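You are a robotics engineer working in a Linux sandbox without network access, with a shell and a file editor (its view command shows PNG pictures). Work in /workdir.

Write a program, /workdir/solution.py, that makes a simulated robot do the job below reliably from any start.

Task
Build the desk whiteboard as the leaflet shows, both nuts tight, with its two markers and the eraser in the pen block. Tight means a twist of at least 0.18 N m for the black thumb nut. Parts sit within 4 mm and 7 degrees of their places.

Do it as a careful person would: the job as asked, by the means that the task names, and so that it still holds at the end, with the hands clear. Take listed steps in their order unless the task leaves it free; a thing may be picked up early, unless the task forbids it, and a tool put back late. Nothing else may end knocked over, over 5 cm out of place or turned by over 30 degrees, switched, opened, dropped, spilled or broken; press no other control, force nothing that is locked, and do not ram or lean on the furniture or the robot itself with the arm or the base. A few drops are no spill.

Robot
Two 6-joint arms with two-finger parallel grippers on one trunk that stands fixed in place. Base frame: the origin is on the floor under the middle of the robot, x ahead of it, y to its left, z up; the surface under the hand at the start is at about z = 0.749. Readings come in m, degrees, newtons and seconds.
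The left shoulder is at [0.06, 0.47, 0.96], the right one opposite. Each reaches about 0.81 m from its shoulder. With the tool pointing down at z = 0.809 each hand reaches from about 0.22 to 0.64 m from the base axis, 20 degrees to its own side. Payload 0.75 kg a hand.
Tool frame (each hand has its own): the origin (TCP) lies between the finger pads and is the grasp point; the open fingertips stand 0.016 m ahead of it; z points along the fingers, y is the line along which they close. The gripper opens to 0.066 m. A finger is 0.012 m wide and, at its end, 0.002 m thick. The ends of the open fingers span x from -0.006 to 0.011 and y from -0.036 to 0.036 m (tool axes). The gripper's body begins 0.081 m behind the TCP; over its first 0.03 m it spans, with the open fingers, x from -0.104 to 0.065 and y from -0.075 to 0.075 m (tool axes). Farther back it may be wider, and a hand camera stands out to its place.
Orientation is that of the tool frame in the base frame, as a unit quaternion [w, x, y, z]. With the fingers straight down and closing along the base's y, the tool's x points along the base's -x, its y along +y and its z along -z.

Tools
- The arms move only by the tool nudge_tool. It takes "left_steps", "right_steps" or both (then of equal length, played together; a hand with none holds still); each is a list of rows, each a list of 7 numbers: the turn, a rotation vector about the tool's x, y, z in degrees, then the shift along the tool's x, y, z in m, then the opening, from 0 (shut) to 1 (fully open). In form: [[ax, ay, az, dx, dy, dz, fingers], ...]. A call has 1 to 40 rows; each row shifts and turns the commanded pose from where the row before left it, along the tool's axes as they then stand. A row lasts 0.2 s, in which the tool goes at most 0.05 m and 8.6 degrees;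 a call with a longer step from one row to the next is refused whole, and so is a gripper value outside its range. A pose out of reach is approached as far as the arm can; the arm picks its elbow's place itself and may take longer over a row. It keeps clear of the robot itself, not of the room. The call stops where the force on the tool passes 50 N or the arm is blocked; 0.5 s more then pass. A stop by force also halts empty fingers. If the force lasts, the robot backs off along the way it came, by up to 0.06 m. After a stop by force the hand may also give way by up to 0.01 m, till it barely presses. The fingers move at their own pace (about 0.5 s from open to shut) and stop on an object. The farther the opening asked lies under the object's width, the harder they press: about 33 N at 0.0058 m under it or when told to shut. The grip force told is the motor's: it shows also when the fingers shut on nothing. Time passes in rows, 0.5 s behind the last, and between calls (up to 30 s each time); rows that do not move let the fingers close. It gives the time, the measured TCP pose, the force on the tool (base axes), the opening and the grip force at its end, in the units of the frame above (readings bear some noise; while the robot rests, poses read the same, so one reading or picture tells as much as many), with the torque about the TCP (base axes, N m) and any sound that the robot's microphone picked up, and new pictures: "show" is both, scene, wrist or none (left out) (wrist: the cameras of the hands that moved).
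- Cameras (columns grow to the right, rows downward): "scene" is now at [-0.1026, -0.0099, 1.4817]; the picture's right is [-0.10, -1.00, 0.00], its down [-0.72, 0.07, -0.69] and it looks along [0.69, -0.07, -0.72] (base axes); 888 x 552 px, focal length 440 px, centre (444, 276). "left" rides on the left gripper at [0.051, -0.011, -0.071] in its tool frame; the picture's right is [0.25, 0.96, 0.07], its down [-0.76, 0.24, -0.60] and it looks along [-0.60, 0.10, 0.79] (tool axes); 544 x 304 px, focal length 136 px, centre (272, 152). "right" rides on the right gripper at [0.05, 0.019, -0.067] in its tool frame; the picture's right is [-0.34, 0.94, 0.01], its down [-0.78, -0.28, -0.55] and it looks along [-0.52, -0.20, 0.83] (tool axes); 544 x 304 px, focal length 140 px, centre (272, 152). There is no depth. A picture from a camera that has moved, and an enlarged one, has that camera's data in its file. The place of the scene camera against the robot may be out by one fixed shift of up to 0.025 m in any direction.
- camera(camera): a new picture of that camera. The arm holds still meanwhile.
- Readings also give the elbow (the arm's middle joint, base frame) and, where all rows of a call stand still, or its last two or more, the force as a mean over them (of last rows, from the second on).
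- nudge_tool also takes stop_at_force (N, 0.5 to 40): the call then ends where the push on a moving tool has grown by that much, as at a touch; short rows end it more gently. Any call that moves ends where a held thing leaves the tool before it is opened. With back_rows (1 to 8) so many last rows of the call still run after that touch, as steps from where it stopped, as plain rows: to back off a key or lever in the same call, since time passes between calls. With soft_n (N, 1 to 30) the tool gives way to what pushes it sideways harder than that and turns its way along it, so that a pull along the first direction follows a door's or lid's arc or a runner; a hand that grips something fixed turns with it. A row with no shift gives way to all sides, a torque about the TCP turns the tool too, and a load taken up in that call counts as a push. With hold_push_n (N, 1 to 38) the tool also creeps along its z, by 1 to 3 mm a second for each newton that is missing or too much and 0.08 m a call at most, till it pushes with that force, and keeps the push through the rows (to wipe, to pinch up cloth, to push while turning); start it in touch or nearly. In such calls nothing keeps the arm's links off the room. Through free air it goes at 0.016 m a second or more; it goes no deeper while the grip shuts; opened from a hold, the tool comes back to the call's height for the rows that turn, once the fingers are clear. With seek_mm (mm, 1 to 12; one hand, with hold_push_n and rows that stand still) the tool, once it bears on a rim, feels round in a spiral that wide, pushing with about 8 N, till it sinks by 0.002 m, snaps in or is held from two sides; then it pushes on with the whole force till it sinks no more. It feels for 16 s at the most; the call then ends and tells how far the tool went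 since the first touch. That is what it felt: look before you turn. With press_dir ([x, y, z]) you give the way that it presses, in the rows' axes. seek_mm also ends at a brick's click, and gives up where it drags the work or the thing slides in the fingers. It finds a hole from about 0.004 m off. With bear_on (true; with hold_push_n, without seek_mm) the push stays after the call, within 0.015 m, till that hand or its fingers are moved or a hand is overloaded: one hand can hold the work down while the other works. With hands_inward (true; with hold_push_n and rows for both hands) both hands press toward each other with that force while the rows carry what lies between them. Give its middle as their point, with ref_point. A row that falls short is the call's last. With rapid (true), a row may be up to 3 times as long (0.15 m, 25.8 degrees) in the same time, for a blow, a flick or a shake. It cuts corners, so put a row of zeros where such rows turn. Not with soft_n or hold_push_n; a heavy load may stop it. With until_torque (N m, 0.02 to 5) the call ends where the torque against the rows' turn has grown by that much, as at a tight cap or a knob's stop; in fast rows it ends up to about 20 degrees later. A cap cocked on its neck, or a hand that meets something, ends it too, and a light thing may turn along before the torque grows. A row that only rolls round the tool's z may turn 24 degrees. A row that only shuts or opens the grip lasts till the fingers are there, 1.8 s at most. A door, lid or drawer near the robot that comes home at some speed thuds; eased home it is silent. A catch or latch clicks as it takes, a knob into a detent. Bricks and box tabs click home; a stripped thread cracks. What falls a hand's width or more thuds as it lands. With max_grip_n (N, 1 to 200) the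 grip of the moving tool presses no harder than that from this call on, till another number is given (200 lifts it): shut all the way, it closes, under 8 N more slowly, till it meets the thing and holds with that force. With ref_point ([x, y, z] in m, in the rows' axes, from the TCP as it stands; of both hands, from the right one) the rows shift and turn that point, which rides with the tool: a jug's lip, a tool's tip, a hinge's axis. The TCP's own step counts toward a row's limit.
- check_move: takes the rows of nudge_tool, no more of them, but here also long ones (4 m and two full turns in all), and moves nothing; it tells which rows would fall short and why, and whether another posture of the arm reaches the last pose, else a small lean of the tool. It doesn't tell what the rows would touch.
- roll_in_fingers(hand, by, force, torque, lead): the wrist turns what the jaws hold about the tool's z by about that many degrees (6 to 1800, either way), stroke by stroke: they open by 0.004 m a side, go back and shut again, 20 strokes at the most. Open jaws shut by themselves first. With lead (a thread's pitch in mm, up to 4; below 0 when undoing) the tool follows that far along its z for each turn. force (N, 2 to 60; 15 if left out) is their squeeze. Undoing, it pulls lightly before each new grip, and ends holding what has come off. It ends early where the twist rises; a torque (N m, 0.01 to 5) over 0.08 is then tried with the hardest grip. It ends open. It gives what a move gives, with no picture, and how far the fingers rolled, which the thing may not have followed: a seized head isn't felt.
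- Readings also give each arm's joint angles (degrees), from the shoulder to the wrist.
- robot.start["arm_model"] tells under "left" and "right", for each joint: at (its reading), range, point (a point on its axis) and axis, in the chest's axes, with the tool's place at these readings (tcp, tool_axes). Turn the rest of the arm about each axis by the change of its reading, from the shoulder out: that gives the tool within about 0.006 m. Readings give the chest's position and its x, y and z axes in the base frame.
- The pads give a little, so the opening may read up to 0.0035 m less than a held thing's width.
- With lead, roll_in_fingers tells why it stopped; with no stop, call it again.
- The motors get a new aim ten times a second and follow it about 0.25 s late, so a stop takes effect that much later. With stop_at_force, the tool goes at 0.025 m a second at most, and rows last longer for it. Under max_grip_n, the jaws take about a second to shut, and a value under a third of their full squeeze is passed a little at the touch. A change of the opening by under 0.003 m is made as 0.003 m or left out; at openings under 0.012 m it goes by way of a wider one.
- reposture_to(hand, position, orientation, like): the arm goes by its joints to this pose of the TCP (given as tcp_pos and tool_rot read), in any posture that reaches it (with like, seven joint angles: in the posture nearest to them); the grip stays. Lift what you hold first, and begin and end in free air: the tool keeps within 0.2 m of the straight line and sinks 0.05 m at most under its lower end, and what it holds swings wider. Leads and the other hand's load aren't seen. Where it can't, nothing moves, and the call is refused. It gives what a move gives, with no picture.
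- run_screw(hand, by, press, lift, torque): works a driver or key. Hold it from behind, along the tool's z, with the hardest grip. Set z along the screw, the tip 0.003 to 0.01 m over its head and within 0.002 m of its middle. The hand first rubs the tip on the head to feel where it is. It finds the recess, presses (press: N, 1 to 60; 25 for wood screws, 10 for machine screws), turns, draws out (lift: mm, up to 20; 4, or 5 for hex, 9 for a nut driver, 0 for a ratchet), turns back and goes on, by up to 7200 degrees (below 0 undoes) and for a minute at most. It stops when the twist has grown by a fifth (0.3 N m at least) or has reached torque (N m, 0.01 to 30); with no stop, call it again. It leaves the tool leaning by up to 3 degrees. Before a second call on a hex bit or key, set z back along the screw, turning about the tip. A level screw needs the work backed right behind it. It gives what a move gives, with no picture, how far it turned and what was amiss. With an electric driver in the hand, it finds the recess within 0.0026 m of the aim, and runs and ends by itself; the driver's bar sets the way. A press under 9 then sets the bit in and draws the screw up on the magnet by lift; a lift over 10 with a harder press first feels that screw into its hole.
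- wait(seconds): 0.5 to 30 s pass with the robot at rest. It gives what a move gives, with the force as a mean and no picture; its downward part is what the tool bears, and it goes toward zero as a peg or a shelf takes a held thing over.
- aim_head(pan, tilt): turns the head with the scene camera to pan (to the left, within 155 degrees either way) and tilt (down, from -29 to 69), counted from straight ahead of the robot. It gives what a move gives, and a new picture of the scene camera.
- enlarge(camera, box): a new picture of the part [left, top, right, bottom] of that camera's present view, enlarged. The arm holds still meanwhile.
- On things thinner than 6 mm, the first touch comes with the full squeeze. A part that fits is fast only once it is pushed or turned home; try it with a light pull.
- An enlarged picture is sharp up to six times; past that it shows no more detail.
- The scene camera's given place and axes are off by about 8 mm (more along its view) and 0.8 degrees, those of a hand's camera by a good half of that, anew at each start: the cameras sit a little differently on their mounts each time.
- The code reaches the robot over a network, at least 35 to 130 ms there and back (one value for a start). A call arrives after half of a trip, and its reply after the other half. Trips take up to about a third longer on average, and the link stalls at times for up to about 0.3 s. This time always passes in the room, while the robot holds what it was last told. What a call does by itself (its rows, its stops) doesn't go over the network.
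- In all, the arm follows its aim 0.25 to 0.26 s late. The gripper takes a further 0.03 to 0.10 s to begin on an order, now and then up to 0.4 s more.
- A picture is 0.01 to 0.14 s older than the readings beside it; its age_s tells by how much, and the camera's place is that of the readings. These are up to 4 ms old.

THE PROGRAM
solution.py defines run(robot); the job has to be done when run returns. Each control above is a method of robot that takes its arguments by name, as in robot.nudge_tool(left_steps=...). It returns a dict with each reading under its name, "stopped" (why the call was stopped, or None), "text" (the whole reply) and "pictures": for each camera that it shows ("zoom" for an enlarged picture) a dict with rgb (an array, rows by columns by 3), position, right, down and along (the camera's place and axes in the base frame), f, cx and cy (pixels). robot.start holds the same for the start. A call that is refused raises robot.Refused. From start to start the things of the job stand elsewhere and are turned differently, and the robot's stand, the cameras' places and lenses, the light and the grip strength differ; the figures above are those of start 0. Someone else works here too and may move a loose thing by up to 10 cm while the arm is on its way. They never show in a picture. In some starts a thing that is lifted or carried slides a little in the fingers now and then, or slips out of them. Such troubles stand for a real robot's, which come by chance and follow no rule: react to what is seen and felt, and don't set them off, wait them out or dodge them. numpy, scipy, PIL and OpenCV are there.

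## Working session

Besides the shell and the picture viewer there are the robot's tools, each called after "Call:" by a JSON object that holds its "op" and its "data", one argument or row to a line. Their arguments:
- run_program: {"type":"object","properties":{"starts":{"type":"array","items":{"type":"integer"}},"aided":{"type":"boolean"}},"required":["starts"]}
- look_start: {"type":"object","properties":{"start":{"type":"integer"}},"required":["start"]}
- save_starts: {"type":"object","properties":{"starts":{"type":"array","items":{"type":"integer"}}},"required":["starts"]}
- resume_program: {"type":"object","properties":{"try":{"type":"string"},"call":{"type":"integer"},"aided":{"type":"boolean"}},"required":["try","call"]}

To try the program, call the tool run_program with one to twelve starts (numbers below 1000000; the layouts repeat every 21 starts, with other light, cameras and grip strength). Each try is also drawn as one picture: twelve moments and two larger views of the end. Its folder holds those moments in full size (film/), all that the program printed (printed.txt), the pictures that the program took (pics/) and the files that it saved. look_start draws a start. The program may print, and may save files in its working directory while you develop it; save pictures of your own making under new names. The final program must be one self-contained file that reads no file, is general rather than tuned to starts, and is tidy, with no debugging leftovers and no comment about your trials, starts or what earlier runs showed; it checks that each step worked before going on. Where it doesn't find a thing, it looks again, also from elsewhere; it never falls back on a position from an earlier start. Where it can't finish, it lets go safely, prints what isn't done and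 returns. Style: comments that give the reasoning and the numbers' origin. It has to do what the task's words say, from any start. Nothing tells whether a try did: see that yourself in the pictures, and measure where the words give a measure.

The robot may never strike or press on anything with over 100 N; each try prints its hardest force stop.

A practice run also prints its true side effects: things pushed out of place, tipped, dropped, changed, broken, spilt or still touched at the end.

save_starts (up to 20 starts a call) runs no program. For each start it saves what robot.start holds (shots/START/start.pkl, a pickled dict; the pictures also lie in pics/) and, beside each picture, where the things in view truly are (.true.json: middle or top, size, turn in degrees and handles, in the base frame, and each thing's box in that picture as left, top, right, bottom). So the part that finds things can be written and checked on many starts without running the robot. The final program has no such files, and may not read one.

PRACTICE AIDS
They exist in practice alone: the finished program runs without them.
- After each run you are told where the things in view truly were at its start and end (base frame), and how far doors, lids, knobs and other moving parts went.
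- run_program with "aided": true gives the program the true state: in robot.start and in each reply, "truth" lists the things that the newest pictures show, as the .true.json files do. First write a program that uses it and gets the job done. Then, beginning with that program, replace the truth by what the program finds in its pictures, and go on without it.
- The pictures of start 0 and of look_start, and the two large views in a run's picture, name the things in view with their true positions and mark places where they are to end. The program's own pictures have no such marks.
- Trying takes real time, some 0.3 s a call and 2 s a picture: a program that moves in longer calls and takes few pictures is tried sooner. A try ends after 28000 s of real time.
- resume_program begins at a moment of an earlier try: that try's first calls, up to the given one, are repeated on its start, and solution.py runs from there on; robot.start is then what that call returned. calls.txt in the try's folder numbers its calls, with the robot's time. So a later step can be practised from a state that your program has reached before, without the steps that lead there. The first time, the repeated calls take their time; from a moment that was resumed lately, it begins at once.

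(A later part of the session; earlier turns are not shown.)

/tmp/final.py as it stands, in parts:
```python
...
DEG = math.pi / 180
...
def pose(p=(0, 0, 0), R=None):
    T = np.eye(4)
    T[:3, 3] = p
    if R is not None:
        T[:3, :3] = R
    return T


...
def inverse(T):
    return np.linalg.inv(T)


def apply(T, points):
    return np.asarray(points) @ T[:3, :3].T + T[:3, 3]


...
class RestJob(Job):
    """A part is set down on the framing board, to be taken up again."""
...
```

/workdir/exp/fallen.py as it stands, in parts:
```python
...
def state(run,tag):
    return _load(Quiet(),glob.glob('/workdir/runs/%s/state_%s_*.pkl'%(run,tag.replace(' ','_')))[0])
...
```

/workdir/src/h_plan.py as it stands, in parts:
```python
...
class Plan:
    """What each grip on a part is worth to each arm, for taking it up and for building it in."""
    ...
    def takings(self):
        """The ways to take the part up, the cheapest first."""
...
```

View /workdir/runs/038_start133/film.png

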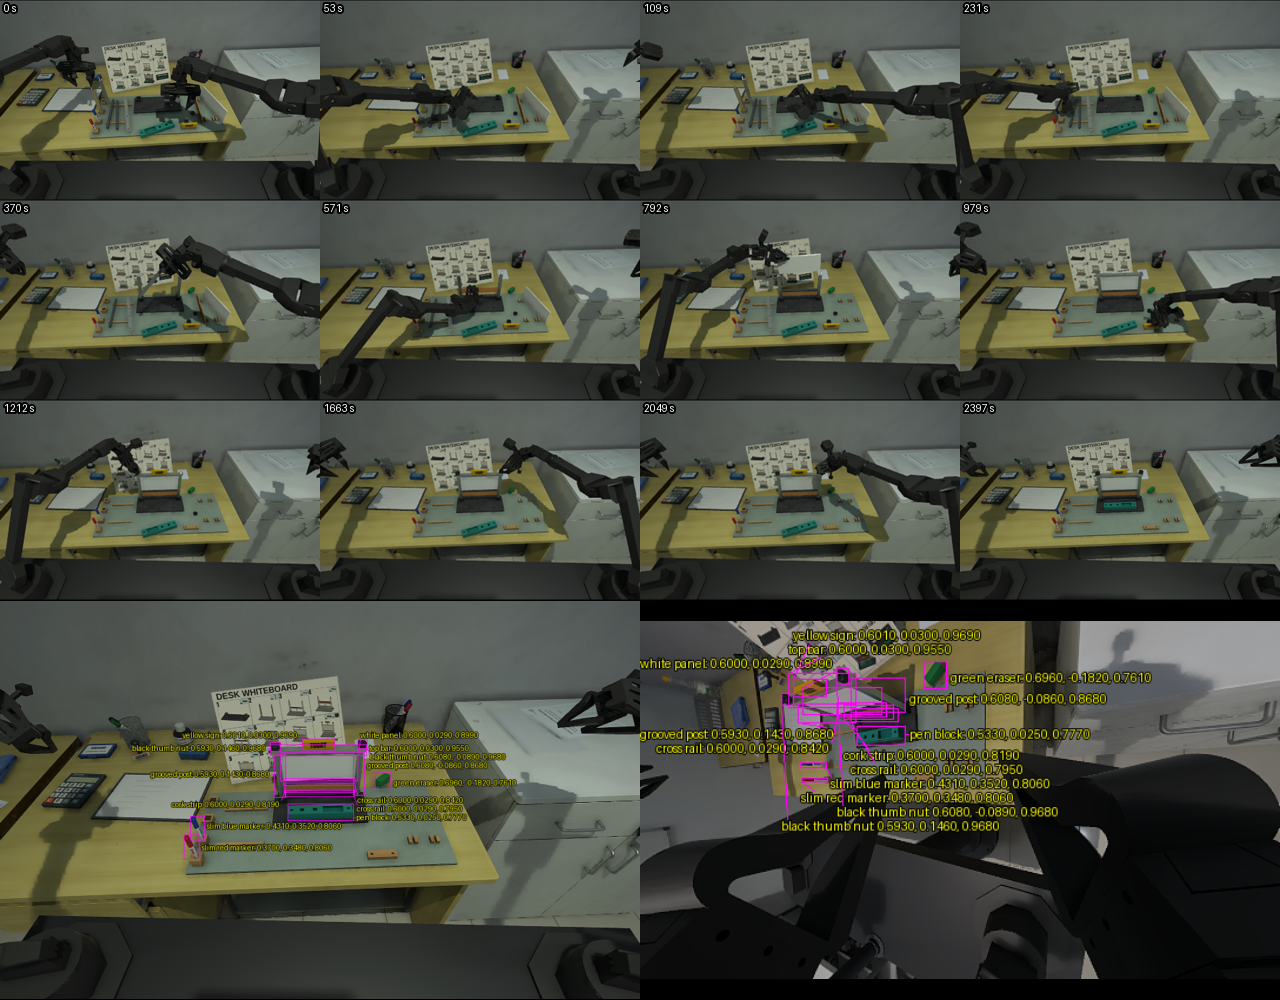

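```bash
cd /workdir; cat src/h_plan.py
```

```text
# ----------------------------------------------------------------------------
# Choosing grips. The frame stands at the edge of the arms' reach, so the hands
# have to lean, and a part can often not be built in with the grip (or the arm)
# that takes it up. It then changes hands in the air.
# ----------------------------------------------------------------------------
HOVER = 30.0          # a part is brought this high over where it goes in, and measured there
HANDS_APART = 14.0
SWING_STEP = 8        # degrees that a row turns a nut by
ROOMY, SNUG = 15.0, 9.0       # how much wider than a part the fingers are to take it, and to let it go
# Tool axes for closing along a part's x, y or z, before it is leant about that line.
CLOSING = {"x": rz(90 * DEG) @ ry(math.pi), "y": ry(math.pi), "z": rx(90 * DEG) @ ry(90 * DEG)}
# How the open fingers may come round a part: extra opening, tilt and yaw (degrees) against the square grip, cost.
# Where room or reach is short they come askew, and the part turns between them as they shut.
APPROACHES = [(ROOMY, 0, 0, 0), (SNUG, 0, 0, 1), (SNUG, 12, 0, 2), (SNUG, -12, 0, 2), (SNUG, 24, 0, 5), (SNUG, -24, 0, 5),
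              (SNUG, 0, 33, 6), (SNUG, 0, -33, 6)]
Taking = collections.namedtuple("Taking", "cost arm posture grip square width span opening building")


class Grips:
    """The ways to hold a part: tool poses in its frame (turns x grips), with widths and costs."""

    def __init__(self, part):
        scale, rows = part.shape.scale, []
        for closing, width, point, cost in GRIP_POINTS[part.recipe]:
            # The cork's thin edges are taken deep, or a small slide would lose them. A shallow grip is for flat things.
            depths = ((4 * (width == CORK), 0), (-3, 3))
            for lean, roll, (depth, dislike) in itertools.product(range(0, 360, 15), (0, math.pi), depths):
                T = pose(scale * np.array(point), CLOSING[closing] @ ry(lean * DEG) @ rz(roll)) @ pose(depth * EZ - PAD)
                rows.append((T, scale * width, cost + dislike, depth >= 0))
        T, self.width, self.cost, self.deep = (np.array(column) for column in zip(*rows))
        self.turns = np.array([turned_about(np.eye(4), part.shape.middle * EZ, R) for R in TURNS[part.recipe]])
        self.T = self.turns[:, None] @ T


def along_y(closing, width, z, ys, reach, cost=0.0):
    """Grip points along a part; one that is reach off the middle costs 1, as the weight then twists it."""
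    return [(closing, width, (0, y, z), cost + (y / reach) ** 2) for y in ys]


GRIP_POINTS = {
    post_shape: [(c, 18, (0, 0, z), ((z - 110) / 60) ** 2) for c in "xy" for z in (45, 80, 110, 140, 175)],
    rail_shape: [p for c in "xz" for p in along_y(c, RAIL, RAIL / 2, (0, 20, 40, 65), 40)],
    cork_shape: along_y("x", 6, CORK - 11, (0, 25, 50, 75, 105), 50) + along_y("z", CORK, CORK / 2, (0, 20, 40, 60), 35),
    panel_shape: along_y("x", 6, PANEL - 11, (0, 25, 50, 75), 35),
    bar_shape: along_y("x", 20, BAR / 2, (0, 15, 45, 70), 35) + along_y("z", BAR, BAR / 2, (0, 15, 45), 35, 1),
    sign_shape: (along_y("x", 12, 25, (0, 18, 34), 30) + along_y("x", 12, 29, (34,), 30, 1)
                 + along_y("z", 26, 23, (0, 12), 30, 0.5)),
    nut_shape: [("y", 26, (0, 0, 10.5), 0)],
    block_shape: (along_y("x", 36, 18, (0, 30, -30, 55, -55, 75, -75, 90, -90), 50)
                  + along_y("z", BLOCK, BLOCK / 2, (0, 36, 73), 50, 1)),      # between its holes
    marker_shape: [("y", 13.3, (0, 0, z), abs(z - 75) / 30) for z in (50, 78, 98)],
    eraser_shape: (along_y("x", 26, 22, (0, 18), 20) + along_y("y", 60, 22, (0,), 20, 2.5)
                   + along_y("z", 32, 16, (0, 18), 20, 0.5)),
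}
# The turns that leave a part as good as it was.
ONE_WAY, TWO_WAYS = [np.eye(3)], [np.eye(3), rz(math.pi)]
FOUR_WAYS, ROUND = TWO_WAYS + [rx(math.pi), ry(math.pi)], [rz(k * 15 * DEG) for k in range(24)]
TURNS = {post_shape: ONE_WAY, rail_shape: FOUR_WAYS, cork_shape: FOUR_WAYS, panel_shape: FOUR_WAYS,
         bar_shape: TWO_WAYS, sign_shape: TWO_WAYS, nut_shape: ROUND, block_shape: ONE_WAY,
         marker_shape: ROUND, eraser_shape: TWO_WAYS}


def rate(arm, ways, gaps, fixed, flips=SIDES, least=1.5):
    """Cost (inf: no good) and first posture of each way, which is a few tool poses along one movement."""
    shape, ways = ways.shape[:-3], ways.reshape((-1,) + ways.shape[-3:])
    gaps = np.broadcast_to(gaps, shape).ravel()
    best, first = np.full(len(ways), np.inf), np.zeros((len(ways), 6))
    for flip in flips:
        q = backward(arm.base, ways, flip)
        spare, room = ease(q).min(1), np.full(len(q), least + 12.0)
        swing = np.abs(np.diff(q, axis=1)).max((1, 2))
        left = np.flatnonzero((spare > 2) & (swing < 50 * DEG))
        for k in range(q.shape[1])[::-1]:
            boxes = arm_boxes(arm.base, q[left, k], gaps[left])
            extra = 0 if k else 4        # free travel ends at the first pose, some millimetres off
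            room[left] = np.minimum(room[left], clearance(boxes, fixed, least + 12 + extra) - extra)
            left = left[room[left] > least]
        left = left[np.minimum(own_room(q[left, 0]), own_room(q[left, -1])) > 3]
        # The straighter the elbow, the more the joints' friction tells: under 30 degrees, by up to 8 mm.
        stretch = np.interp(q[left, :, 2].min(1) / DEG, (20, 30, 38), (14, 2.7, 0))
        cost = stretch + 12 / spare[left] + 5 / (room[left] - least + 1) + swing[left] + 0.3 * (flip < 0)
        better = cost < best[left]
        best[left[better]], first[left[better]] = cost[better], q[left[better], 0]
    return best.reshape(shape), first.reshape(shape + (6,))


def best_swing(cell, nut, width):
    """The arm and the tool poses (nut's frame) of the clockwise stroke that gets on fastest, and its stand-off."""
    fixed, options = cell.obstacles(without=[nut]), []
    turns = poses(np.zeros(3), about(2, -np.arange(0, 360, SWING_STEP) * DEG))
    for arm, lean, flip in itertools.product(cell.arms, range(-90, 91, 15), SIDES):
        # Leaning fingers take hold higher up, or their lower corners would sweep the bar.
        T = turns @ pose((10.5 + 3.3 * math.sin(abs(lean) * DEG)) * EZ, CLOSING["y"] @ ry(lean * DEG)) @ pose(-PAD)
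        cost, q = rate(arm, nut.T @ np.stack([back(T), T], 1), width, fixed, (flip,))
        at = backward(arm.base, nut.T @ T, flip)
        work, cost = effort(np.roll(at, -1, 0) - at), np.maximum(cost, np.roll(cost, -1))
        work = np.where((cost < 12) & (work < 90), work + 6 * cost, np.inf)
        # Shutting the fingers and coming to rest take as long as 150 mm of effort. A stroke has three steps or more.
        pace = ((150 + np.cumsum([np.roll(work, -k) for k in range(17)], 0)) / np.arange(1, 18)[:, None])[2:]
        steps, k = best_of(pace)
        if pace[steps, k] < np.inf:
            options.append((pace[steps, k] + (lean / 20) ** 2, arm, np.roll(T, -k, 0)[:steps + 4], q[k]))
    if not options:
        raise Setback("no hand can turn the nut")
    return min(options, key=lambda option: option[0])[1:]


class Plan:
    """What each grip on a part is worth to each arm, for taking it up and for building it in."""

    def __init__(self, cell, job):
        self.cell, self.job, self.part = cell, job, job.part
        self.grips = grips = Grips(job.part)
        self.fixed = cell.obstacles(without=[job.part])
        self.own = placed(np.eye(4), job.part.shape.hulls)
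        self.cost = np.where(clearance(hand_boxes(grips.T[0], grips.width + ROOMY), self.own) > 5, grips.cost, np.inf)
        # What a change of hands is expected to cost. On a nut there is no room for two hands at once.
        self.passing = np.inf if job.part.recipe is nut_shape else 8
        self.building = {arm: self.cost + self.rate_building(arm, grips.T, grips.width)[0].min(0) for arm in cell.arms}

    def stand_off(self, T, width):
        """Where the hand waits before these grips: far enough back for the errors of free travel."""
        by = np.full(T.shape[:-2] + (1,), 42.0)
        for _ in range(4):
            by += 15 * (clearance(hand_boxes(back(T, by), width + ROOMY), self.own) < 12).reshape(by.shape)
        return back(T, by)

    def rate_building(self, arm, T, width):
        """Cost, first posture and the best of the job's ways to end (height over the seat, pitch)."""
        job, shape = self.job, T.shape[:-2]
        best, first, end = np.full(shape, np.inf), np.zeros(shape + (6,)), np.zeros(shape + (2,))
        away = inverse(T[0]) @ self.stand_off(T[0], width)
        for low, pitch, dislike in job.endings():
            way = [job.guide(h, low, pitch) @ T for h in np.linspace(job.depth + HOVER, low, 3 + int(job.depth / 50))]
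            way = np.stack(way[:-1] + [way[-1] @ away, back(way[-1], 20), way[-1]], -3)
            cost, q = rate(arm, way, np.minimum(width + SNUG, OPEN), self.fixed)
            better = cost + dislike < best
            best[better], first[better], end[better] = cost[better] + dislike, q[better], (low, pitch)
        good = best < np.inf
        if good.any():
            best[good] += self.blindness(arm, T[good], first[good])
        return best, first, end

    def blindness(self, arm, T, q):
        """The cost of not seeing the keys go in.

        The arm may hide them from the scene camera. For the hand's camera they may lie behind the part, or out of view."""
        job, eye, boxes = self.job, self.cell.eye.T[:3, 3], arm_boxes(arm.base, q, 20)
        hidden = np.array([clearance(boxes, sight_lines(eye, key[None], 1), 1) < -3
                           for key in job.keys(job.seat(job.depth + 20))]).T
        keys, cameras = job.keys(np.eye(4)), T @ arm.mount
        shown = np.array([arm.camera.lens.shows(apply(arm.camera.T @ view, keys), 15) for view in inverse(cameras)])
        behind = np.interp(unit(cameras[:, None, :3, 3] - keys)[..., 2], (0.88, 0.96), (0, 1))
        return (np.where(shown, 1.5, 6) * hidden + 1.5 * behind).mean(1)

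    def takings(self):
        """The ways to take the part up, the cheapest first."""
        grips, found = self.grips, []
        square, away = self.part.T @ grips.T, inverse(grips.T[0]) @ self.stand_off(grips.T[0], grips.width)
        pads = (square @ pose(PAD))[..., :3, 3]
        for roomy, tilt, yaw, dislike in APPROACHES:
            if found and min(taking.cost for taking in found) < dislike + 3:
                break
            T = square @ turned_about(np.eye(4), PAD, rx(tilt * DEG))
            T = poses(pads - pads @ rz(-yaw * DEG), np.broadcast_to(rz(yaw * DEG), T[..., :3, :3].shape)) @ T
            cosine = np.minimum((T[..., :3, 1] * square[..., :3, 1]).sum(-1), 1)
            span = (grips.width + 14 * np.sqrt(1 - cosine ** 2)) / cosine      # a fingertip is 14 mm wide
            way, opening = np.stack([T @ away, up(T, self.job.lift), back(T, 15), T], -3), np.minimum(span + roomy, OPEN)
            extra = self.cost + np.where(span < OPEN - 5, dislike, np.inf)
            for failed in self.part.bad_grips:
                extra += 4 * (np.abs((T - failed) * [50, 50, 50, 1]).max((-1, -2)) < 20)
            for arm in self.cell.arms:
                cost, q = rate(arm, way, opening, self.fixed)
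                cost += extra
                found += [Taking(cost[k], arm, q[k], inverse(self.part.T) @ T[k], grips.T[k], grips.width[k[1]], span[k],
                                 opening[k], self.building[arm][k[1]])
                          for k in zip(cost.argmin(0), itertools.count()) if cost[k] < np.inf]
        return sorted(found, key=lambda taking: taking.cost)

    def outlook(self, holder=None):
        """What the whole job will roughly cost, or the rest of it from the grip of that arm."""
        changed = min(cost.min() for cost in self.building.values()) + self.passing
        if holder:
            return min(changed, self.rate_building(holder, self.grips.turns @ inverse(self.part.local), holder.gap)[0].min())
        return min((taking.cost + min(taking.building, changed) for taking in self.takings()), default=np.inf)

    def meeting(self, giver, held, width, worth):
        """The best hand-over from these grips: (cost, which of them, taker's grip, width, both postures)."""
        taker = giver.twin
        good = np.flatnonzero(self.grips.deep & (worth < worth.min() + 5))
        turn, grip = (k.ravel() for k in np.meshgrid(range(len(self.grips.turns)), good))
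        T, widths = self.grips.T[turn, grip], self.grips.width[grip]
        leaving = joined([hand_boxes(back(held, by), width + ROOMY) for by in (0, 25, 50)])
        apart = np.minimum(*(clearance(hand_boxes(back(T, by), widths + ROOMY), leaving, 40) for by in (0, 35)))
        order = np.argsort(np.where(apart > HANDS_APART, worth[grip] + 40 / np.maximum(apart, 1), np.inf))
        for k in order[:min(6, (apart > HANDS_APART).sum())]:
            found = self.meeting_place(giver, taker, (held, T[k]), (width + ROOMY, widths[k] + ROOMY))
            if found:
                return 4 + worth[grip[k]] + 40 / apart[k] + 0.3 * found[0], T[k], widths[k], found[1:]
        return np.inf, None, None, None

    def meeting_place(self, giver, taker, grips, gaps, count=1200):
        # High over the desk, between the arms, in any attitude.
        R = Rotation.random(count, RANDOM).as_matrix()
        middle = RANDOM.uniform((360, -80, 1030), (470, 80, 1150), (count, 3))
        H = poses(middle - R @ (grips[0] + grips[1])[:3, 3] / 2, R)
        # A long part is measured best when it lies across the scene camera's view.
        along = H[:, :3, np.argmax(self.part.shape.high - self.part.shape.low)]
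        cost, postures = 4 * (along * unit(middle - self.cell.eye.T[:3, 3])).sum(1) ** 2, []
        for arm, G, gap in zip((giver, taker), grips, gaps):
            way = [H @ G, H @ self.stand_off(G, gap - ROOMY)]
            own, q = rate(arm, np.stack(way if arm is giver else way[::-1], -3), gap, self.fixed, least=25)
            # Turning the forearm over takes time, and a hand that points up hides nothing but strains nothing either.
            cost, postures = cost + own + 0.3 * np.abs(q[:, 3]) + 0.1 * np.abs(q[:, 5]), postures + [q]
            keep = np.isfinite(cost)
            H, cost, postures = H[keep], cost[keep], [q[keep] for q in postures]
        for k in np.argsort(cost)[:8]:
            a, b = (arm_boxes(arm.base, q[k], gap) for arm, q, gap in zip((giver, taker), postures, gaps))
            if clearance(a, b)[0] > HANDS_APART and clearance(placed(H[k], self.part.shape.hulls), self.fixed)[0] > 25:
                return cost[k], postures[0][k], postures[1][k]
        return None

    def onward(self, arm, held, width, patient):
        """A hand-over that leads on from a grip; if patient, also by way of a grip that is then handed back."""
        found = self.meeting(arm, held, width, self.building[arm.twin])
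        worth = self.cost + RANDOM.uniform(0, 2, len(self.cost))
        for _ in range(12 if patient and found[0] == np.inf else 0):
            cost, *between = self.meeting(arm, held, width, worth)
            if cost < np.inf:
                cost += self.onward(arm.twin, *between[:2], False)[0]
            if cost < found[0]:
                found = (cost, *between)
            worth = self.cost + RANDOM.uniform(0, 4, len(self.cost))
        return found

    def first_grip(self):
        """The least cost of getting the part to its place, and the taking that leads there."""
        takings = self.takings()
        options = [(np.inf, None)] + [(taking.cost + taking.building, taking) for taking in takings]
        direct = min(option[0] for option in options)  #DEV
        for patient in (False, True) if self.passing < np.inf else ():
            least = 6.5 + min(b.min() for b in self.building.values()) + 7 * patient
            # Thinking takes time too, so the farther down the list, the more a taking has to promise.
            for n, taking in enumerate(takings[:4 if patient else 200]):
                if taking.cost + least + n / 15 < min(option[0] for option in options):
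                    options.append((taking.cost + self.onward(taking.arm, taking.square, taking.width, patient)[0], taking))
        cost, taking = min(options, key=lambda option: option[0])
        if takings and not taking:
            self.passing += 20
        self.cell.robot.say("  plan", self.part.name, "direct %.1f take %.1f" % (direct, takings[0].cost if takings else np.inf), "build", np.array([b.min() for b in self.building.values()]), "best %.1f" % cost, *((taking.arm.name, apply(taking.grip, PAD), "z", taking.grip[:3, 2], "y", taking.grip[:3, 1], "span %.0f" % taking.span) if taking else ()))  #DEV
        return cost, taking
```

```bash
cd /workdir; cat exp/fallen.py | head -40; ls runs/038_start133/*.pkl; awk '/===== eraser/{f=1} f' runs/038_start133/out.txt | cut -c1-200 | head -14; cat src/k_run.py | grep -v '#DEV'
```

```text
exec(open('/workdir/exp/cases.py').read())
def state(run,tag):
    return _load(Quiet(),glob.glob('/workdir/runs/%s/state_%s_*.pkl'%(run,tag.replace(' ','_')))[0])
FACES={'up':STANDING,'side':LYING,'side2':LYING.T,'down':UPSIDE_DOWN,'end':ON_END,'end2':ON_END.T}
USE={'post':'side side2 end end2','rail':'up side','cork':'side','panel':'side','bar':'up side down','sign':'side down','nut':'up side down','block':'up side side2 down','eraser':'up side down end','blue marker':'side'}
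def drop(cell,part,R,near=6):
    while 1:
        xyz=RANDOM.uniform((-210,-330,0),(30,330,0))*cell.scale-EZ*(part.shape.corners@R[2]).min()
        Rr=rz(RANDOM.uniform(-3.2,3.2))@R;xyz[:2]-=(Rr@part.shape.middle)[:2]
        T=cell.board.T@pose(xyz,Rr)
        if clearance(placed(up(T,3),part.shape.hulls),cell.obstacles(without=[part]))[0]>1: part.T=T;return
if __name__=='__main__':
  names=list(STEPS);N=int(sys.argv[2])
  for name in sys.argv[3].split(',') if len(sys.argv)>3 else ['right post','upper rail','cork','bar','sign','right nut','block','eraser','blue marker']:
    b=state(sys.argv[1],names[names.index(name)-1]);cell=b.cell
    kind,Kind,mates,place=STEPS[name];mates=[b.done[m].part for m in mates] or [cell.foot]
    part=[p for p in cell.parts if p.name==kind and p.parent is cell.board][0];part.found=True
    plan=Plan(cell,Kind(cell,part,mates,place))
    for f in USE[kind].split():
        out=[];t0=time.time()
        for _ in range(N):
            drop(cell,part,FACES[f]);t=plan.takings();c=plan.first_grip()[0]
            out.append('%.0f/%.0f'%(t[0].cost if t else np.inf,c))
        print(name,f,' '.join(out),'%.1fs'%((time.time()-t0)/N),flush=True)
runs/038_start133/log.pkl
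runs/038_start133/state_bar_671.pkl
runs/038_start133/state_block_1298.pkl
runs/038_start133/state_cal_80.pkl
runs/038_start133/state_cork_399.pkl
runs/038_start133/state_left_nut_1003.pkl
runs/038_start133/state_left_post_134.pkl
runs/038_start133/state_lower_rail_311.pkl
runs/038_start133/state_panel_584.pkl
runs/038_start133/state_right_nut_1207.pkl
runs/038_start133/state_right_post_214.pkl
runs/038_start133/state_sign_755.pkl
runs/038_start133/state_upper_rail_494.pkl
[1298 t2191 w3251 c170] ===== eraser
[1304 t2191 w3256 c170]     foot [ 0.22 -0.    0.01] [ 0.28 -0.11 -0.01] 0.83
[1307 t2198 w3259 c171]   fit survey look sup 0.60 152  trim[-0.65 -1.11 -1.   -0.16  0.11  0.07]
[1310 t2199 w3261 c171]   fit inspect eraser sup 0.63 254 [37, -7, 6, 22] least 0.553 hand 0.476 [ 4.32  0.42 -1.54  1.62 -0.86 -0.3 ]
[1310 t2199 w3263 c172]   search eraser m 29.4 s 0.75 True lean [ 120. -227.   13.] up [ 0.17 -0.    0.98]
[1310 t2199 w3265 c175]   search eraser m 21.5 s 0.59 True lean [ 121. -227.   12.] up [0.17 0.   0.98]
[1310 t2199 w3266 c176]   fit inspect eraser sup 0.64 254 [39, 38, -7, 5, 21, 37, -5, 5, 22] least 0.566 hand 0.476 [ 4.26  0.33 -1.55  1.32 -0.64 -0.31]
[1310 t2199 w3266 c176]   plan eraser direct inf take inf build [13.19  9.2 ] best inf
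[1310 t2199 w3267 c176]     spot [-182.12   -8.32    0.  ] inf
[1310 t2199 w3267 c177]     spot [-188.95  -59.67    0.  ] inf
[1310 t2199 w3267 c177]     spot [-130.3   -39.13    0.  ] inf
[1310 t2199 w3268 c177]     spot [-162.2    39.72    0.  ] inf
[1310 t2199 w3268 c178]     spot [-195.03   80.46    0.  ] inf
[1310 t2199 w3269 c178]     spot [-182.12   -8.32    0.  ] inf


def get_bearings(cell):
    """Clear the view, find the board and the parts, and learn how the arms' readings are off."""
    if not cell.board.found:
        for arm in cell.arms:
            arm.relax()
            arm.follow(arm.line(up(arm.hand.T, max(1080 - arm.hand.T[2, 3], 0)), 25))
        for arm in cell.arms:
            cell.park(arm)
        # Straight ahead the whole desk is in view; a second try looks from a little aside.
        reply = cell.robot.aim_head(pan=RANDOM.uniform(-4, 4), tilt=45)
        cell.eye.T = told = camera_pose(reply["pictures"]["scene"])
        first_look(cell)
        cell.calibration = Calibration(cell, told)
    for arm in cell.arms:
        cell.tour(arm)
    for part in cell.parts:
        if not part.found:
            seek(cell, part, 4)


def run(robot):
    cell = Cell(robot)
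    builder = Builder(cell)
    try:
        builder.persist(lambda: get_bearings(cell), 3)
        builder.persist(builder.clear_the_back)
        for name in STEPS:
            builder.persist(lambda: builder.step(name))
        print("The whiteboard is built.")
    except (Setback, robot.Refused) as trouble:
        print(f"Giving up, as {trouble}. Not done:", ", ".join(name for name in STEPS if name not in builder.done))
        try:
            builder.recover()
            for arm in cell.arms:
                if arm.load and not builder.set_aside(arm.load):
                    print(f"There is no safe place to let go of the {arm.load.name}.")
        except (Setback, robot.Refused) as trouble:
            print("The hands could not be cleared, as", trouble)
```

```bash
cd /workdir; cat src/i_jobs.py
```

```text
def upright(post):
    """Stand a post upright, as it does by itself in its socket; gives the doubt of that, 2 mm at its top."""
    post.local = pose(post.local[:3, 3], rz(heading(post.local)))
    return spread(0.2, [0.6, 0.6, 1])


class Job:
    """How one part is built in. Sizes are nominal; seat(h) is the part's pose h mm over its place."""

    DEPTH = 0.0        # how far it goes in
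    THREAD = 0.0       # and how much farther it is screwed down
    SLIDES = (0,)      # how far it may slide by itself, where no hand fits any more
    GENTLE = 20.0      # a slide that is this long costs 1 in the choice of the grip
    PITCHES = (0,)     # by how many degrees the hand may tip up about the part, once its mates guide it
    LIFT = 30.0        # how far it is raised straight when it is taken up
    LEAD_IN = (1.0, 1.0)     # how near, along the foot's x and y, its keys have to come
    WIGGLE = (1, 1, 0)       # how it may be shaken along the foot's axes when it hangs
    PRESS = 8.0        # the command goes this far past the seat; the arm gives about 0.7 N for each mm
    KEYS = [(0, 0, 0)]       # the spots of the part that meet their mates first

    def __init__(self, cell, part, mates, place):
        self.cell, self.part, self.mates, self.place = cell, part, mates, place
        self.depth, self.lift = cell.scale * self.DEPTH, self.LIFT

    def seat(self, height):
        return self.mates[0].T @ pose(self.cell.scale * self.place[:3, 3] + height * EZ, self.place[:3, :3])

    def endings(self):
        return [(low, pitch * DEG, (low / self.GENTLE) ** 2 + pitch / 25) for low in self.SLIDES for pitch in self.PITCHES]

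    def guide(self, height, low, pitch):
        """The frame that the grip follows on the way in. The hand tips up over the last 60 mm."""
        return self.seat(height) @ pose(R=ry(pitch * np.clip(1 - (height - low) / 60, 0, 1)))

    def entry(self, end, side):
        """The way down to a height on which the part meets its mates: pairs of height and side step."""
        return [(height, np.eye(4)) for height in np.linspace(self.depth + 3, end, 7)]

    def bearer(self):
        return self.mates[0]

    def keys(self, T):
        return apply(T, self.cell.scale * np.array(self.KEYS, float))

    def height(self):
        """How high the part's highest key is over its seat."""
        return (self.keys(self.part.T) - self.keys(self.seat(0)))[:, 2].max()

    def apparent_height(self):
        """The same from the scene camera alone. It judges depth badly, so each key is taken to be over its seat."""
        seats = self.keys(self.seat(0))
        miss, sight = self.keys(self.part.T) - seats, seats - self.cell.eye.T[:3, 3]
        return (miss[:, 2] - sight[:, 2] * (miss * sight)[:, :2].sum(1) / (sight * sight)[:, :2].sum(1)).max()

    def sideways(self, step=np.eye(4)):
        """How far its keys are off their way in, as a share of what the lead-ins take."""
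        miss = (self.keys(self.part.T) - self.keys(self.seat(self.height()) @ step)) @ self.cell.foot.T[:3, :2]
        return np.linalg.norm(miss / self.LEAD_IN, axis=1).max()

    def loose_mates(self):
        """The parts that take this one, with how far they may be off their places."""
        return {m: upright(m) if m.recipe is post_shape else spread([1 + m.sways] * 2 + [0.3], 0.3)
                for m in self.mates if m in self.cell.parts}


class RestJob(Job):
    """A part is set down on the framing board, to be taken up again."""

    PRESS, LEAD_IN, SLIDES, GENTLE = 2.5, (4.0, 4.0), (0, 4, 8), 2.5


class PostJob(Job):
    DEPTH, LIFT = SOCKET_TOP - PLATE, 45.0


class SlatJob(Job):
    """Rails, cork and panel run down the grooves of both posts."""

    # Let go more than 30 mm up, a slat see-saws on the lower finger till its ends leave the grooves.
    SLIDES, PITCHES, KEYS = (0, 8, 16, 24), (0, 15, 25, 35), [(0, side * SPAN / 2, 0) for side in SIDES]
    WIGGLE = (1, 0.2, 0)       # lengthwise an end would jump its groove, which is 6 deep
    STEPS_ASIDE = (-1.6, 2.2)  # lengthwise there is 0.8 mm of play and no lead-in, so each end aims at mid-groove

    def __init__(self, cell, part, mates, place):
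        super().__init__(cell, part, mates, place)
        self.depth = cell.scale * (self.DEPTH or POST_TOP - place[2, 3])

    def seat(self, height):
        z = self.cell.scale * (self.place[2, 3] - PLATE) + height
        left, right = (apply(post.T, z * EZ) for post in self.mates)
        across = left - right
        return pose((left + right) / 2, rz(math.atan2(-across[0], across[1])))

    def bearer(self):
        return self.cell.foot

    def splay(self):
        """How much farther apart the posts are at their tops than at their feet."""
        left, right = (apply(post.T, self.cell.scale * POST_BODY * EZ) for post in self.mates)
        return norm(left - right) - 2 * self.cell.scale * POST_Y

    def entry(self, end, side):
        # The end on one side goes in first. It then takes its post along as far as the other end needs.
        first, second = self.STEPS_ASIDE + np.array(SIDES) * self.splay() / 2
        stations = np.array([(10, first, 3.2), (-2.5, first, 3.2), (-2.5, first, 3.2), (-2.5, second, 3.2),
                             (end - self.depth, second, 2), (end - self.depth, 0, 0)])
        rows = np.array([np.interp(range(17), (0, 4, 6, 9, 13, 16), column) for column in stations.T]).T
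        return [(self.depth + z, pose(side * y * EY, rx(-side * roll * DEG))) for z, y, roll in rows]


class PanelJob(SlatJob):
    SLIDES, PITCHES = range(0, 57, 8), (0,)


class BarJob(SlatJob):
    DEPTH, SLIDES, PITCHES, KEYS = POST_LENGTH - POST_BODY, (0, 14), (0,), [(0, side * STUD_Y, 0) for side in SIDES]
    WIGGLE, STEPS_ASIDE = Job.WIGGLE, (0, 0)

    def entry(self, end, side):
        # Each hole has 1.5 mm of play, so both ends go on at once if the studs are the right way apart.
        return super().entry(end, side) if abs(self.splay()) > 2 else Job.entry(self, end, side)


class SignJob(Job):
    DEPTH, SLIDES, GENTLE, KEYS = PEG, (0, 3), 1.5, [(0, side * 30, 0) for side in SIDES]


class NutJob(Job):
    """A nut slides half way down its stud; there the thread begins."""

    THREAD = 5.0
    DEPTH, PRESS = POST_LENGTH - POST_BODY - BAR - THREAD, 3.0

    def loose_mates(self):
        # The stud itself is small and shiny, but the bar goes where it goes.
        post, bar = self.mates
        play = upright(post)
        holes = apply(bar.T, self.cell.scale * np.array([(0, side * STUD_Y, BAR) for side in SIDES]))
        bar.T = shifted(bar.T, min(self.seat(-self.THREAD)[:3, 3] - holes, key=norm))
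        bar.attach(post)
        return {post: play, bar: doubt_about(bar, self.seat(0), spread(0.4, [0.5, 0.5, 1]))}


class BlockJob(Job):
    DEPTH, KEYS = PIN_TOP - PLATE, [(0, side * PIN_Y, 0) for side in SIDES]


class MarkerJob(Job):
    DEPTH, LIFT = 24.0, 42.0


class EraserJob(Job):
    DEPTH, KEYS = 12.0, [(0, side * 29, 0) for side in SIDES]


# The leaflet, step by step: the part, how it goes in, the steps whose parts take it (none: the foot), its place on them.
STEPS = {
    "left post": ("post", PostJob, [], pose((FRAME_X, POST_Y, PLATE))),
    "right post": ("post", PostJob, [], pose((FRAME_X, -POST_Y, PLATE), rz(math.pi))),
    "lower rail": ("rail", SlatJob, ["left post", "right post"], pose(SOCKET_TOP * EZ)),
    "cork": ("cork", SlatJob, ["left post", "right post"], pose((SOCKET_TOP + RAIL) * EZ)),
    "upper rail": ("rail", SlatJob, ["left post", "right post"], pose((SOCKET_TOP + RAIL + CORK) * EZ)),
    "panel": ("panel", PanelJob, ["left post", "right post"], pose((SOCKET_TOP + 2 * RAIL + CORK) * EZ)),
    "bar": ("bar", BarJob, ["left post", "right post"], pose(POST_TOP * EZ)),
    "sign": ("sign", SignJob, ["bar"], pose((BAR - PEG) * EZ)),
    "left nut": ("nut", NutJob, ["left post", "bar"], pose((0, STUD_Y - POST_Y, POST_BODY + BAR + NutJob.THREAD))),
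    "right nut": ("nut", NutJob, ["right post", "bar"], pose((0, STUD_Y - POST_Y, POST_BODY + BAR + NutJob.THREAD))),
    "block": ("block", BlockJob, [], pose((PIN_X, 0, PLATE))),
    "eraser": ("eraser", EraserJob, ["block"], pose((0, POCKET_Y, BLOCK - EraserJob.DEPTH))),
    "blue marker": ("blue marker", MarkerJob, ["block"], pose((0, HOLE_YS[0], BLOCK - MarkerJob.DEPTH))),
    "red marker": ("red marker", MarkerJob, ["block"], pose((0, HOLE_YS[1], BLOCK - MarkerJob.DEPTH))),
}
```

```bash
cd /workdir; cat > exp/r1.py <<'EOF'
import sys
_n=__name__;__name__='x'
exec(open('/workdir/exp/fallen.py').read())
for tag in ('cal','right post','panel','block'):
    b=state('038_start133',tag);cell=b.cell
    for part in cell.parts:
        if part.parent is cell.board and part.found and (tag=='cal' or part.name=='eraser'):
            plan=Plan(cell,RestJob(cell,part,[cell.board],pose((-150,0,0))))
            t=plan.takings()
            print(tag,part.name,np.rint(apply(inverse(cell.foot.T),part.middle)),len(t),[(round(x.cost,1),x.arm.name,round(x.span),np.rint(x.posture/DEG)[2]) for x in t[:2]])
EOF
OMP_NUM_THREADS=1 python3 exp/r1.py 2>&1 | sed 's/np.float64//g' | cut -c1-200; grep -v '#DEV' src/f_cell.py | sed -n 1,140p
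```

```text
cal block [-186.   10.   13.] 226 [((1.0), 'left', 34, (82.0)), ((1.2), 'left', 34, (57.0))]
cal blue marker [-113.  334.   56.] 116 [((0.8), 'left', 13, (113.0)), ((0.8), 'left', 13, (113.0))]
cal red marker [-175.  334.   56.] 124 [((0.8), 'left', 13, (122.0)), ((0.8), 'left', 13, (122.0))]
cal cork [ -51. -241.   17.] 116 [((1.3), 'right', 6, (91.0)), ((1.3), 'right', 6, (93.0))]
cal panel [ -57. -319.   50.] 74 [((0.8), 'right', 6, (93.0)), ((0.8), 'right', 6, (93.0))]
cal eraser [ 111. -216.   12.] 5 [((13.1), 'right', 33, (55.0)), ((13.3), 'right', 33, (54.0))]
cal sign [-179. -162.   22.] 111 [((0.9), 'right', 11, (88.0)), ((0.9), 'right', 11, (88.0))]
cal bar [-63. 181.  15.] 89 [((1.0), 'left', 19, (75.0)), ((1.0), 'left', 19, (75.0))]
cal rail [-67. 236.  16.] 156 [((1.2), 'left', 13, (86.0)), ((1.2), 'left', 13, (86.0))]
cal rail [-58. 276.  16.] 26 [((5.1), 'left', 17, (86.0)), ((5.1), 'left', 17, (86.0))]
cal post [-38. 333. 104.] 161 [((0.7), 'left', 17, (91.0)), ((0.8), 'left', 17, (94.0))]
cal post [ 35. 308. 104.] 77 [((1.1), 'left', 17, (92.0)), ((1.2), 'left', 17, (92.0))]
cal nut [-142. -157.    7.] 20 [((1.5), 'right', 25, (79.0)), ((1.5), 'right', 25, (79.0))]
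cal nut [ -85. -204.    7.] 22 [((1.6), 'right', 25, (71.0)), ((1.6), 'right', 25, (71.0))]
right post eraser [ 111. -216.   12.] 0 []
panel eraser [ 111. -216.   12.] 0 []
block eraser [ 111. -216.   12.] 0 []


# ----------------------------------------------------------------------------
# The cell: arms, cameras and parts in one model. All that rests on the desk,
# and the scene camera too, is placed against the framing board (its frame is
# that of the foot at its place); the calibration says where that is for the arms.
# ----------------------------------------------------------------------------
class Calibration:
    """Board pose, scale and each arm's errors, from where the cameras saw themselves against the board."""

    # Per arm: the joints' zeros, the camera on its bracket and the shoulder's place.
    ARM = np.r_[np.array([1.2, 0.5, 0.4, 3, 1.5, 3]) * DEG, [4] * 3, [0.4 * DEG] * 3, [1.5] * 3]
    # Board place, yaw and scale come first; the task gives the desk's height to 1 cm.
    DOUBT = np.r_[300, 300, 10, 0.5, 0.05, ARM, ARM]
    UNMODELLED = spread(0.45, 0.13)

    def __init__(self, cell, told_eye):
        self.cell, self.told_eye, self.sights = cell, told_eye, []
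        self.begin = np.r_[cell.board.T[:2, 3], 749 + BOARD, heading(cell.board.T), 0.97, np.zeros(30)]
        self.x = self.begin.copy()
        self.solve()

    def of_arm(self, x, arm):
        part = x[5:20] if arm.side > 0 else x[20:]
        return part[:6], twisted(arm.mount, part[6:12]), shifted(arm.nominal, part[12:])

    def misses(self, x, sights):
        def in_room(T):
            return pose(x[:3], rz(x[3])) @ poses(T[..., :3, 3] * x[4], T[..., :3, :3])

        out = np.zeros((len(sights) + 1, 6))
        out[-1] = twist_between(in_room(self.unscaled(self.cell.eye.T)), self.told_eye)
        for arm in self.cell.arms:
            own = [k for k, sight in enumerate(sights) if sight[0] is arm]
            if own:
                zero, mount, base = self.of_arm(x, arm)
                seen = in_room(np.array([sights[k][2] for k in own])) @ inverse(mount)
                out[own] = twist_between(seen, forward(base, np.array([sights[k][1] for k in own]) + zero))
        return out

    def slopes(self, sights):
        here = self.misses(self.x, sights)
        steps = 1e-4 * self.DOUBT
        return here, np.stack([self.misses(self.x + step, sights) - here for step in np.diag(steps)], -1) / steps

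    def unscaled(self, T):
        local = inverse(self.cell.board.T) @ T
        return pose(local[:3, 3] / self.cell.scale, local[:3, :3])

    def sight(self, arm, cov):
        return arm, arm.read, self.unscaled(arm.camera.T), np.linalg.inv(cov + self.UNMODELLED)

    def solve(self):
        # The scene camera's told place: 8 mm and 0.8 degrees off, and shifted by up to 25 mm.
        weights = np.array([s[3] for s in self.sights] + [np.linalg.inv(spread(15, 0.8))])
        for n in range(7):
            miss, J = self.slopes(self.sights)
            # A picture that was matched wrongly must not count: weigh down what stays far off.
            size = np.einsum("ni,nij,nj->n", miss, weights, miss)
            W = weights / (1 + size / (20 * 10 ** max(0, 4 - n)))[:, None, None]
            self.cov = np.linalg.inv(np.einsum("nia,nib->ab", J, W @ J) + np.diag(self.DOUBT ** -2.0))
            self.x -= self.cov @ (np.einsum("nia,nij,nj->a", J, W, miss) + (self.x - self.begin) / self.DOUBT ** 2)
        self.cell.board.T = pose(self.x[:3], rz(self.x[3]))
        self.cell.rescale(self.x[4])
        for arm in self.cell.arms:
            arm.zero, arm.camera.local, arm.base = self.of_arm(self.x.copy(), arm)
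            arm.root = arm.base
            arm.place_hand()

    def carry(self, shift):
        """The board has been pushed: against it, all that the cameras saw before has moved by this."""
        change = self.unscaled(shift @ self.cell.board.T)
        self.sights = [(arm, q, change @ T, weight) for arm, q, T, weight in self.sights]
        self.solve()

    def doubt(self, arm):
        """Covariance of that hand's pose against the board."""
        J = self.slopes([self.sight(arm, 0)])[1][0]
        return J @ self.cov @ J.T + self.UNMODELLED


def sliding(mm, degrees):
    return spread([mm, mm, 0.02], [0.01, 0.01, degrees])


def leaning_down(most, count):
    """Random attitudes of a tool that points down to within so many degrees."""
    turns = RANDOM.uniform(-math.pi, math.pi, (2, count))
    return about(2, turns[0]) @ about(1, RANDOM.uniform(180 - most, 180, count) * DEG) @ about(2, turns[1])


def put_back(places):
    for body, local in places.items():
        body.local = local


def block_of(hulls):
    shape = Shape()
    shape.boxes = np.column_stack([hulls, np.zeros(len(hulls))])
    return shape.done()


class Cell:
    LINK_SHAPES = [block_of(hulls) for hulls in ARM_HULLS]
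    DECK = Body("deck", block_of(TRUNK[:3]))

    def __init__(self, robot):
        self.robot, self.scale = robot, 0.97
        self.arms = [Arm(robot, "left"), Arm(robot, "right")]
        self.arms[1].twin, self.arms[0].twin = self.arms
        self.board = Part("framing board", board_shape, self.scale)
        self.foot = Part("foot", foot_shape, self.scale, self.board)
        data = robot.start["pictures"]["scene"]
        self.eye = Camera("scene", data, camera_pose(data), self.board)
        self.parts, self.calibration = [], None

    def things(self):
        return [self.foot, self.board] + [p for p in self.parts if p.found]

    def resting(self):
        return [b for b in self.things() if self.board in b.chain()]

    def landmarks(self):
        return [b for b in self.resting() if not b.sways]

    def rescale(self, scale):
        for body in self.parts + [self.eye]:
            if self.board in body.chain():
                body.local = pose(body.local[:3, 3] * scale / self.scale, body.local[:3, :3])
        for body in self.parts + [self.foot, self.board]:
            body.shape = made(body.recipe, scale)
        self.scale = scale

    def spot(self, x, y, z):
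        return apply(self.board.T, self.scale * np.stack([x, y, z], -1))

    # Seeing.

    def occluders(self):
        robot = []
```

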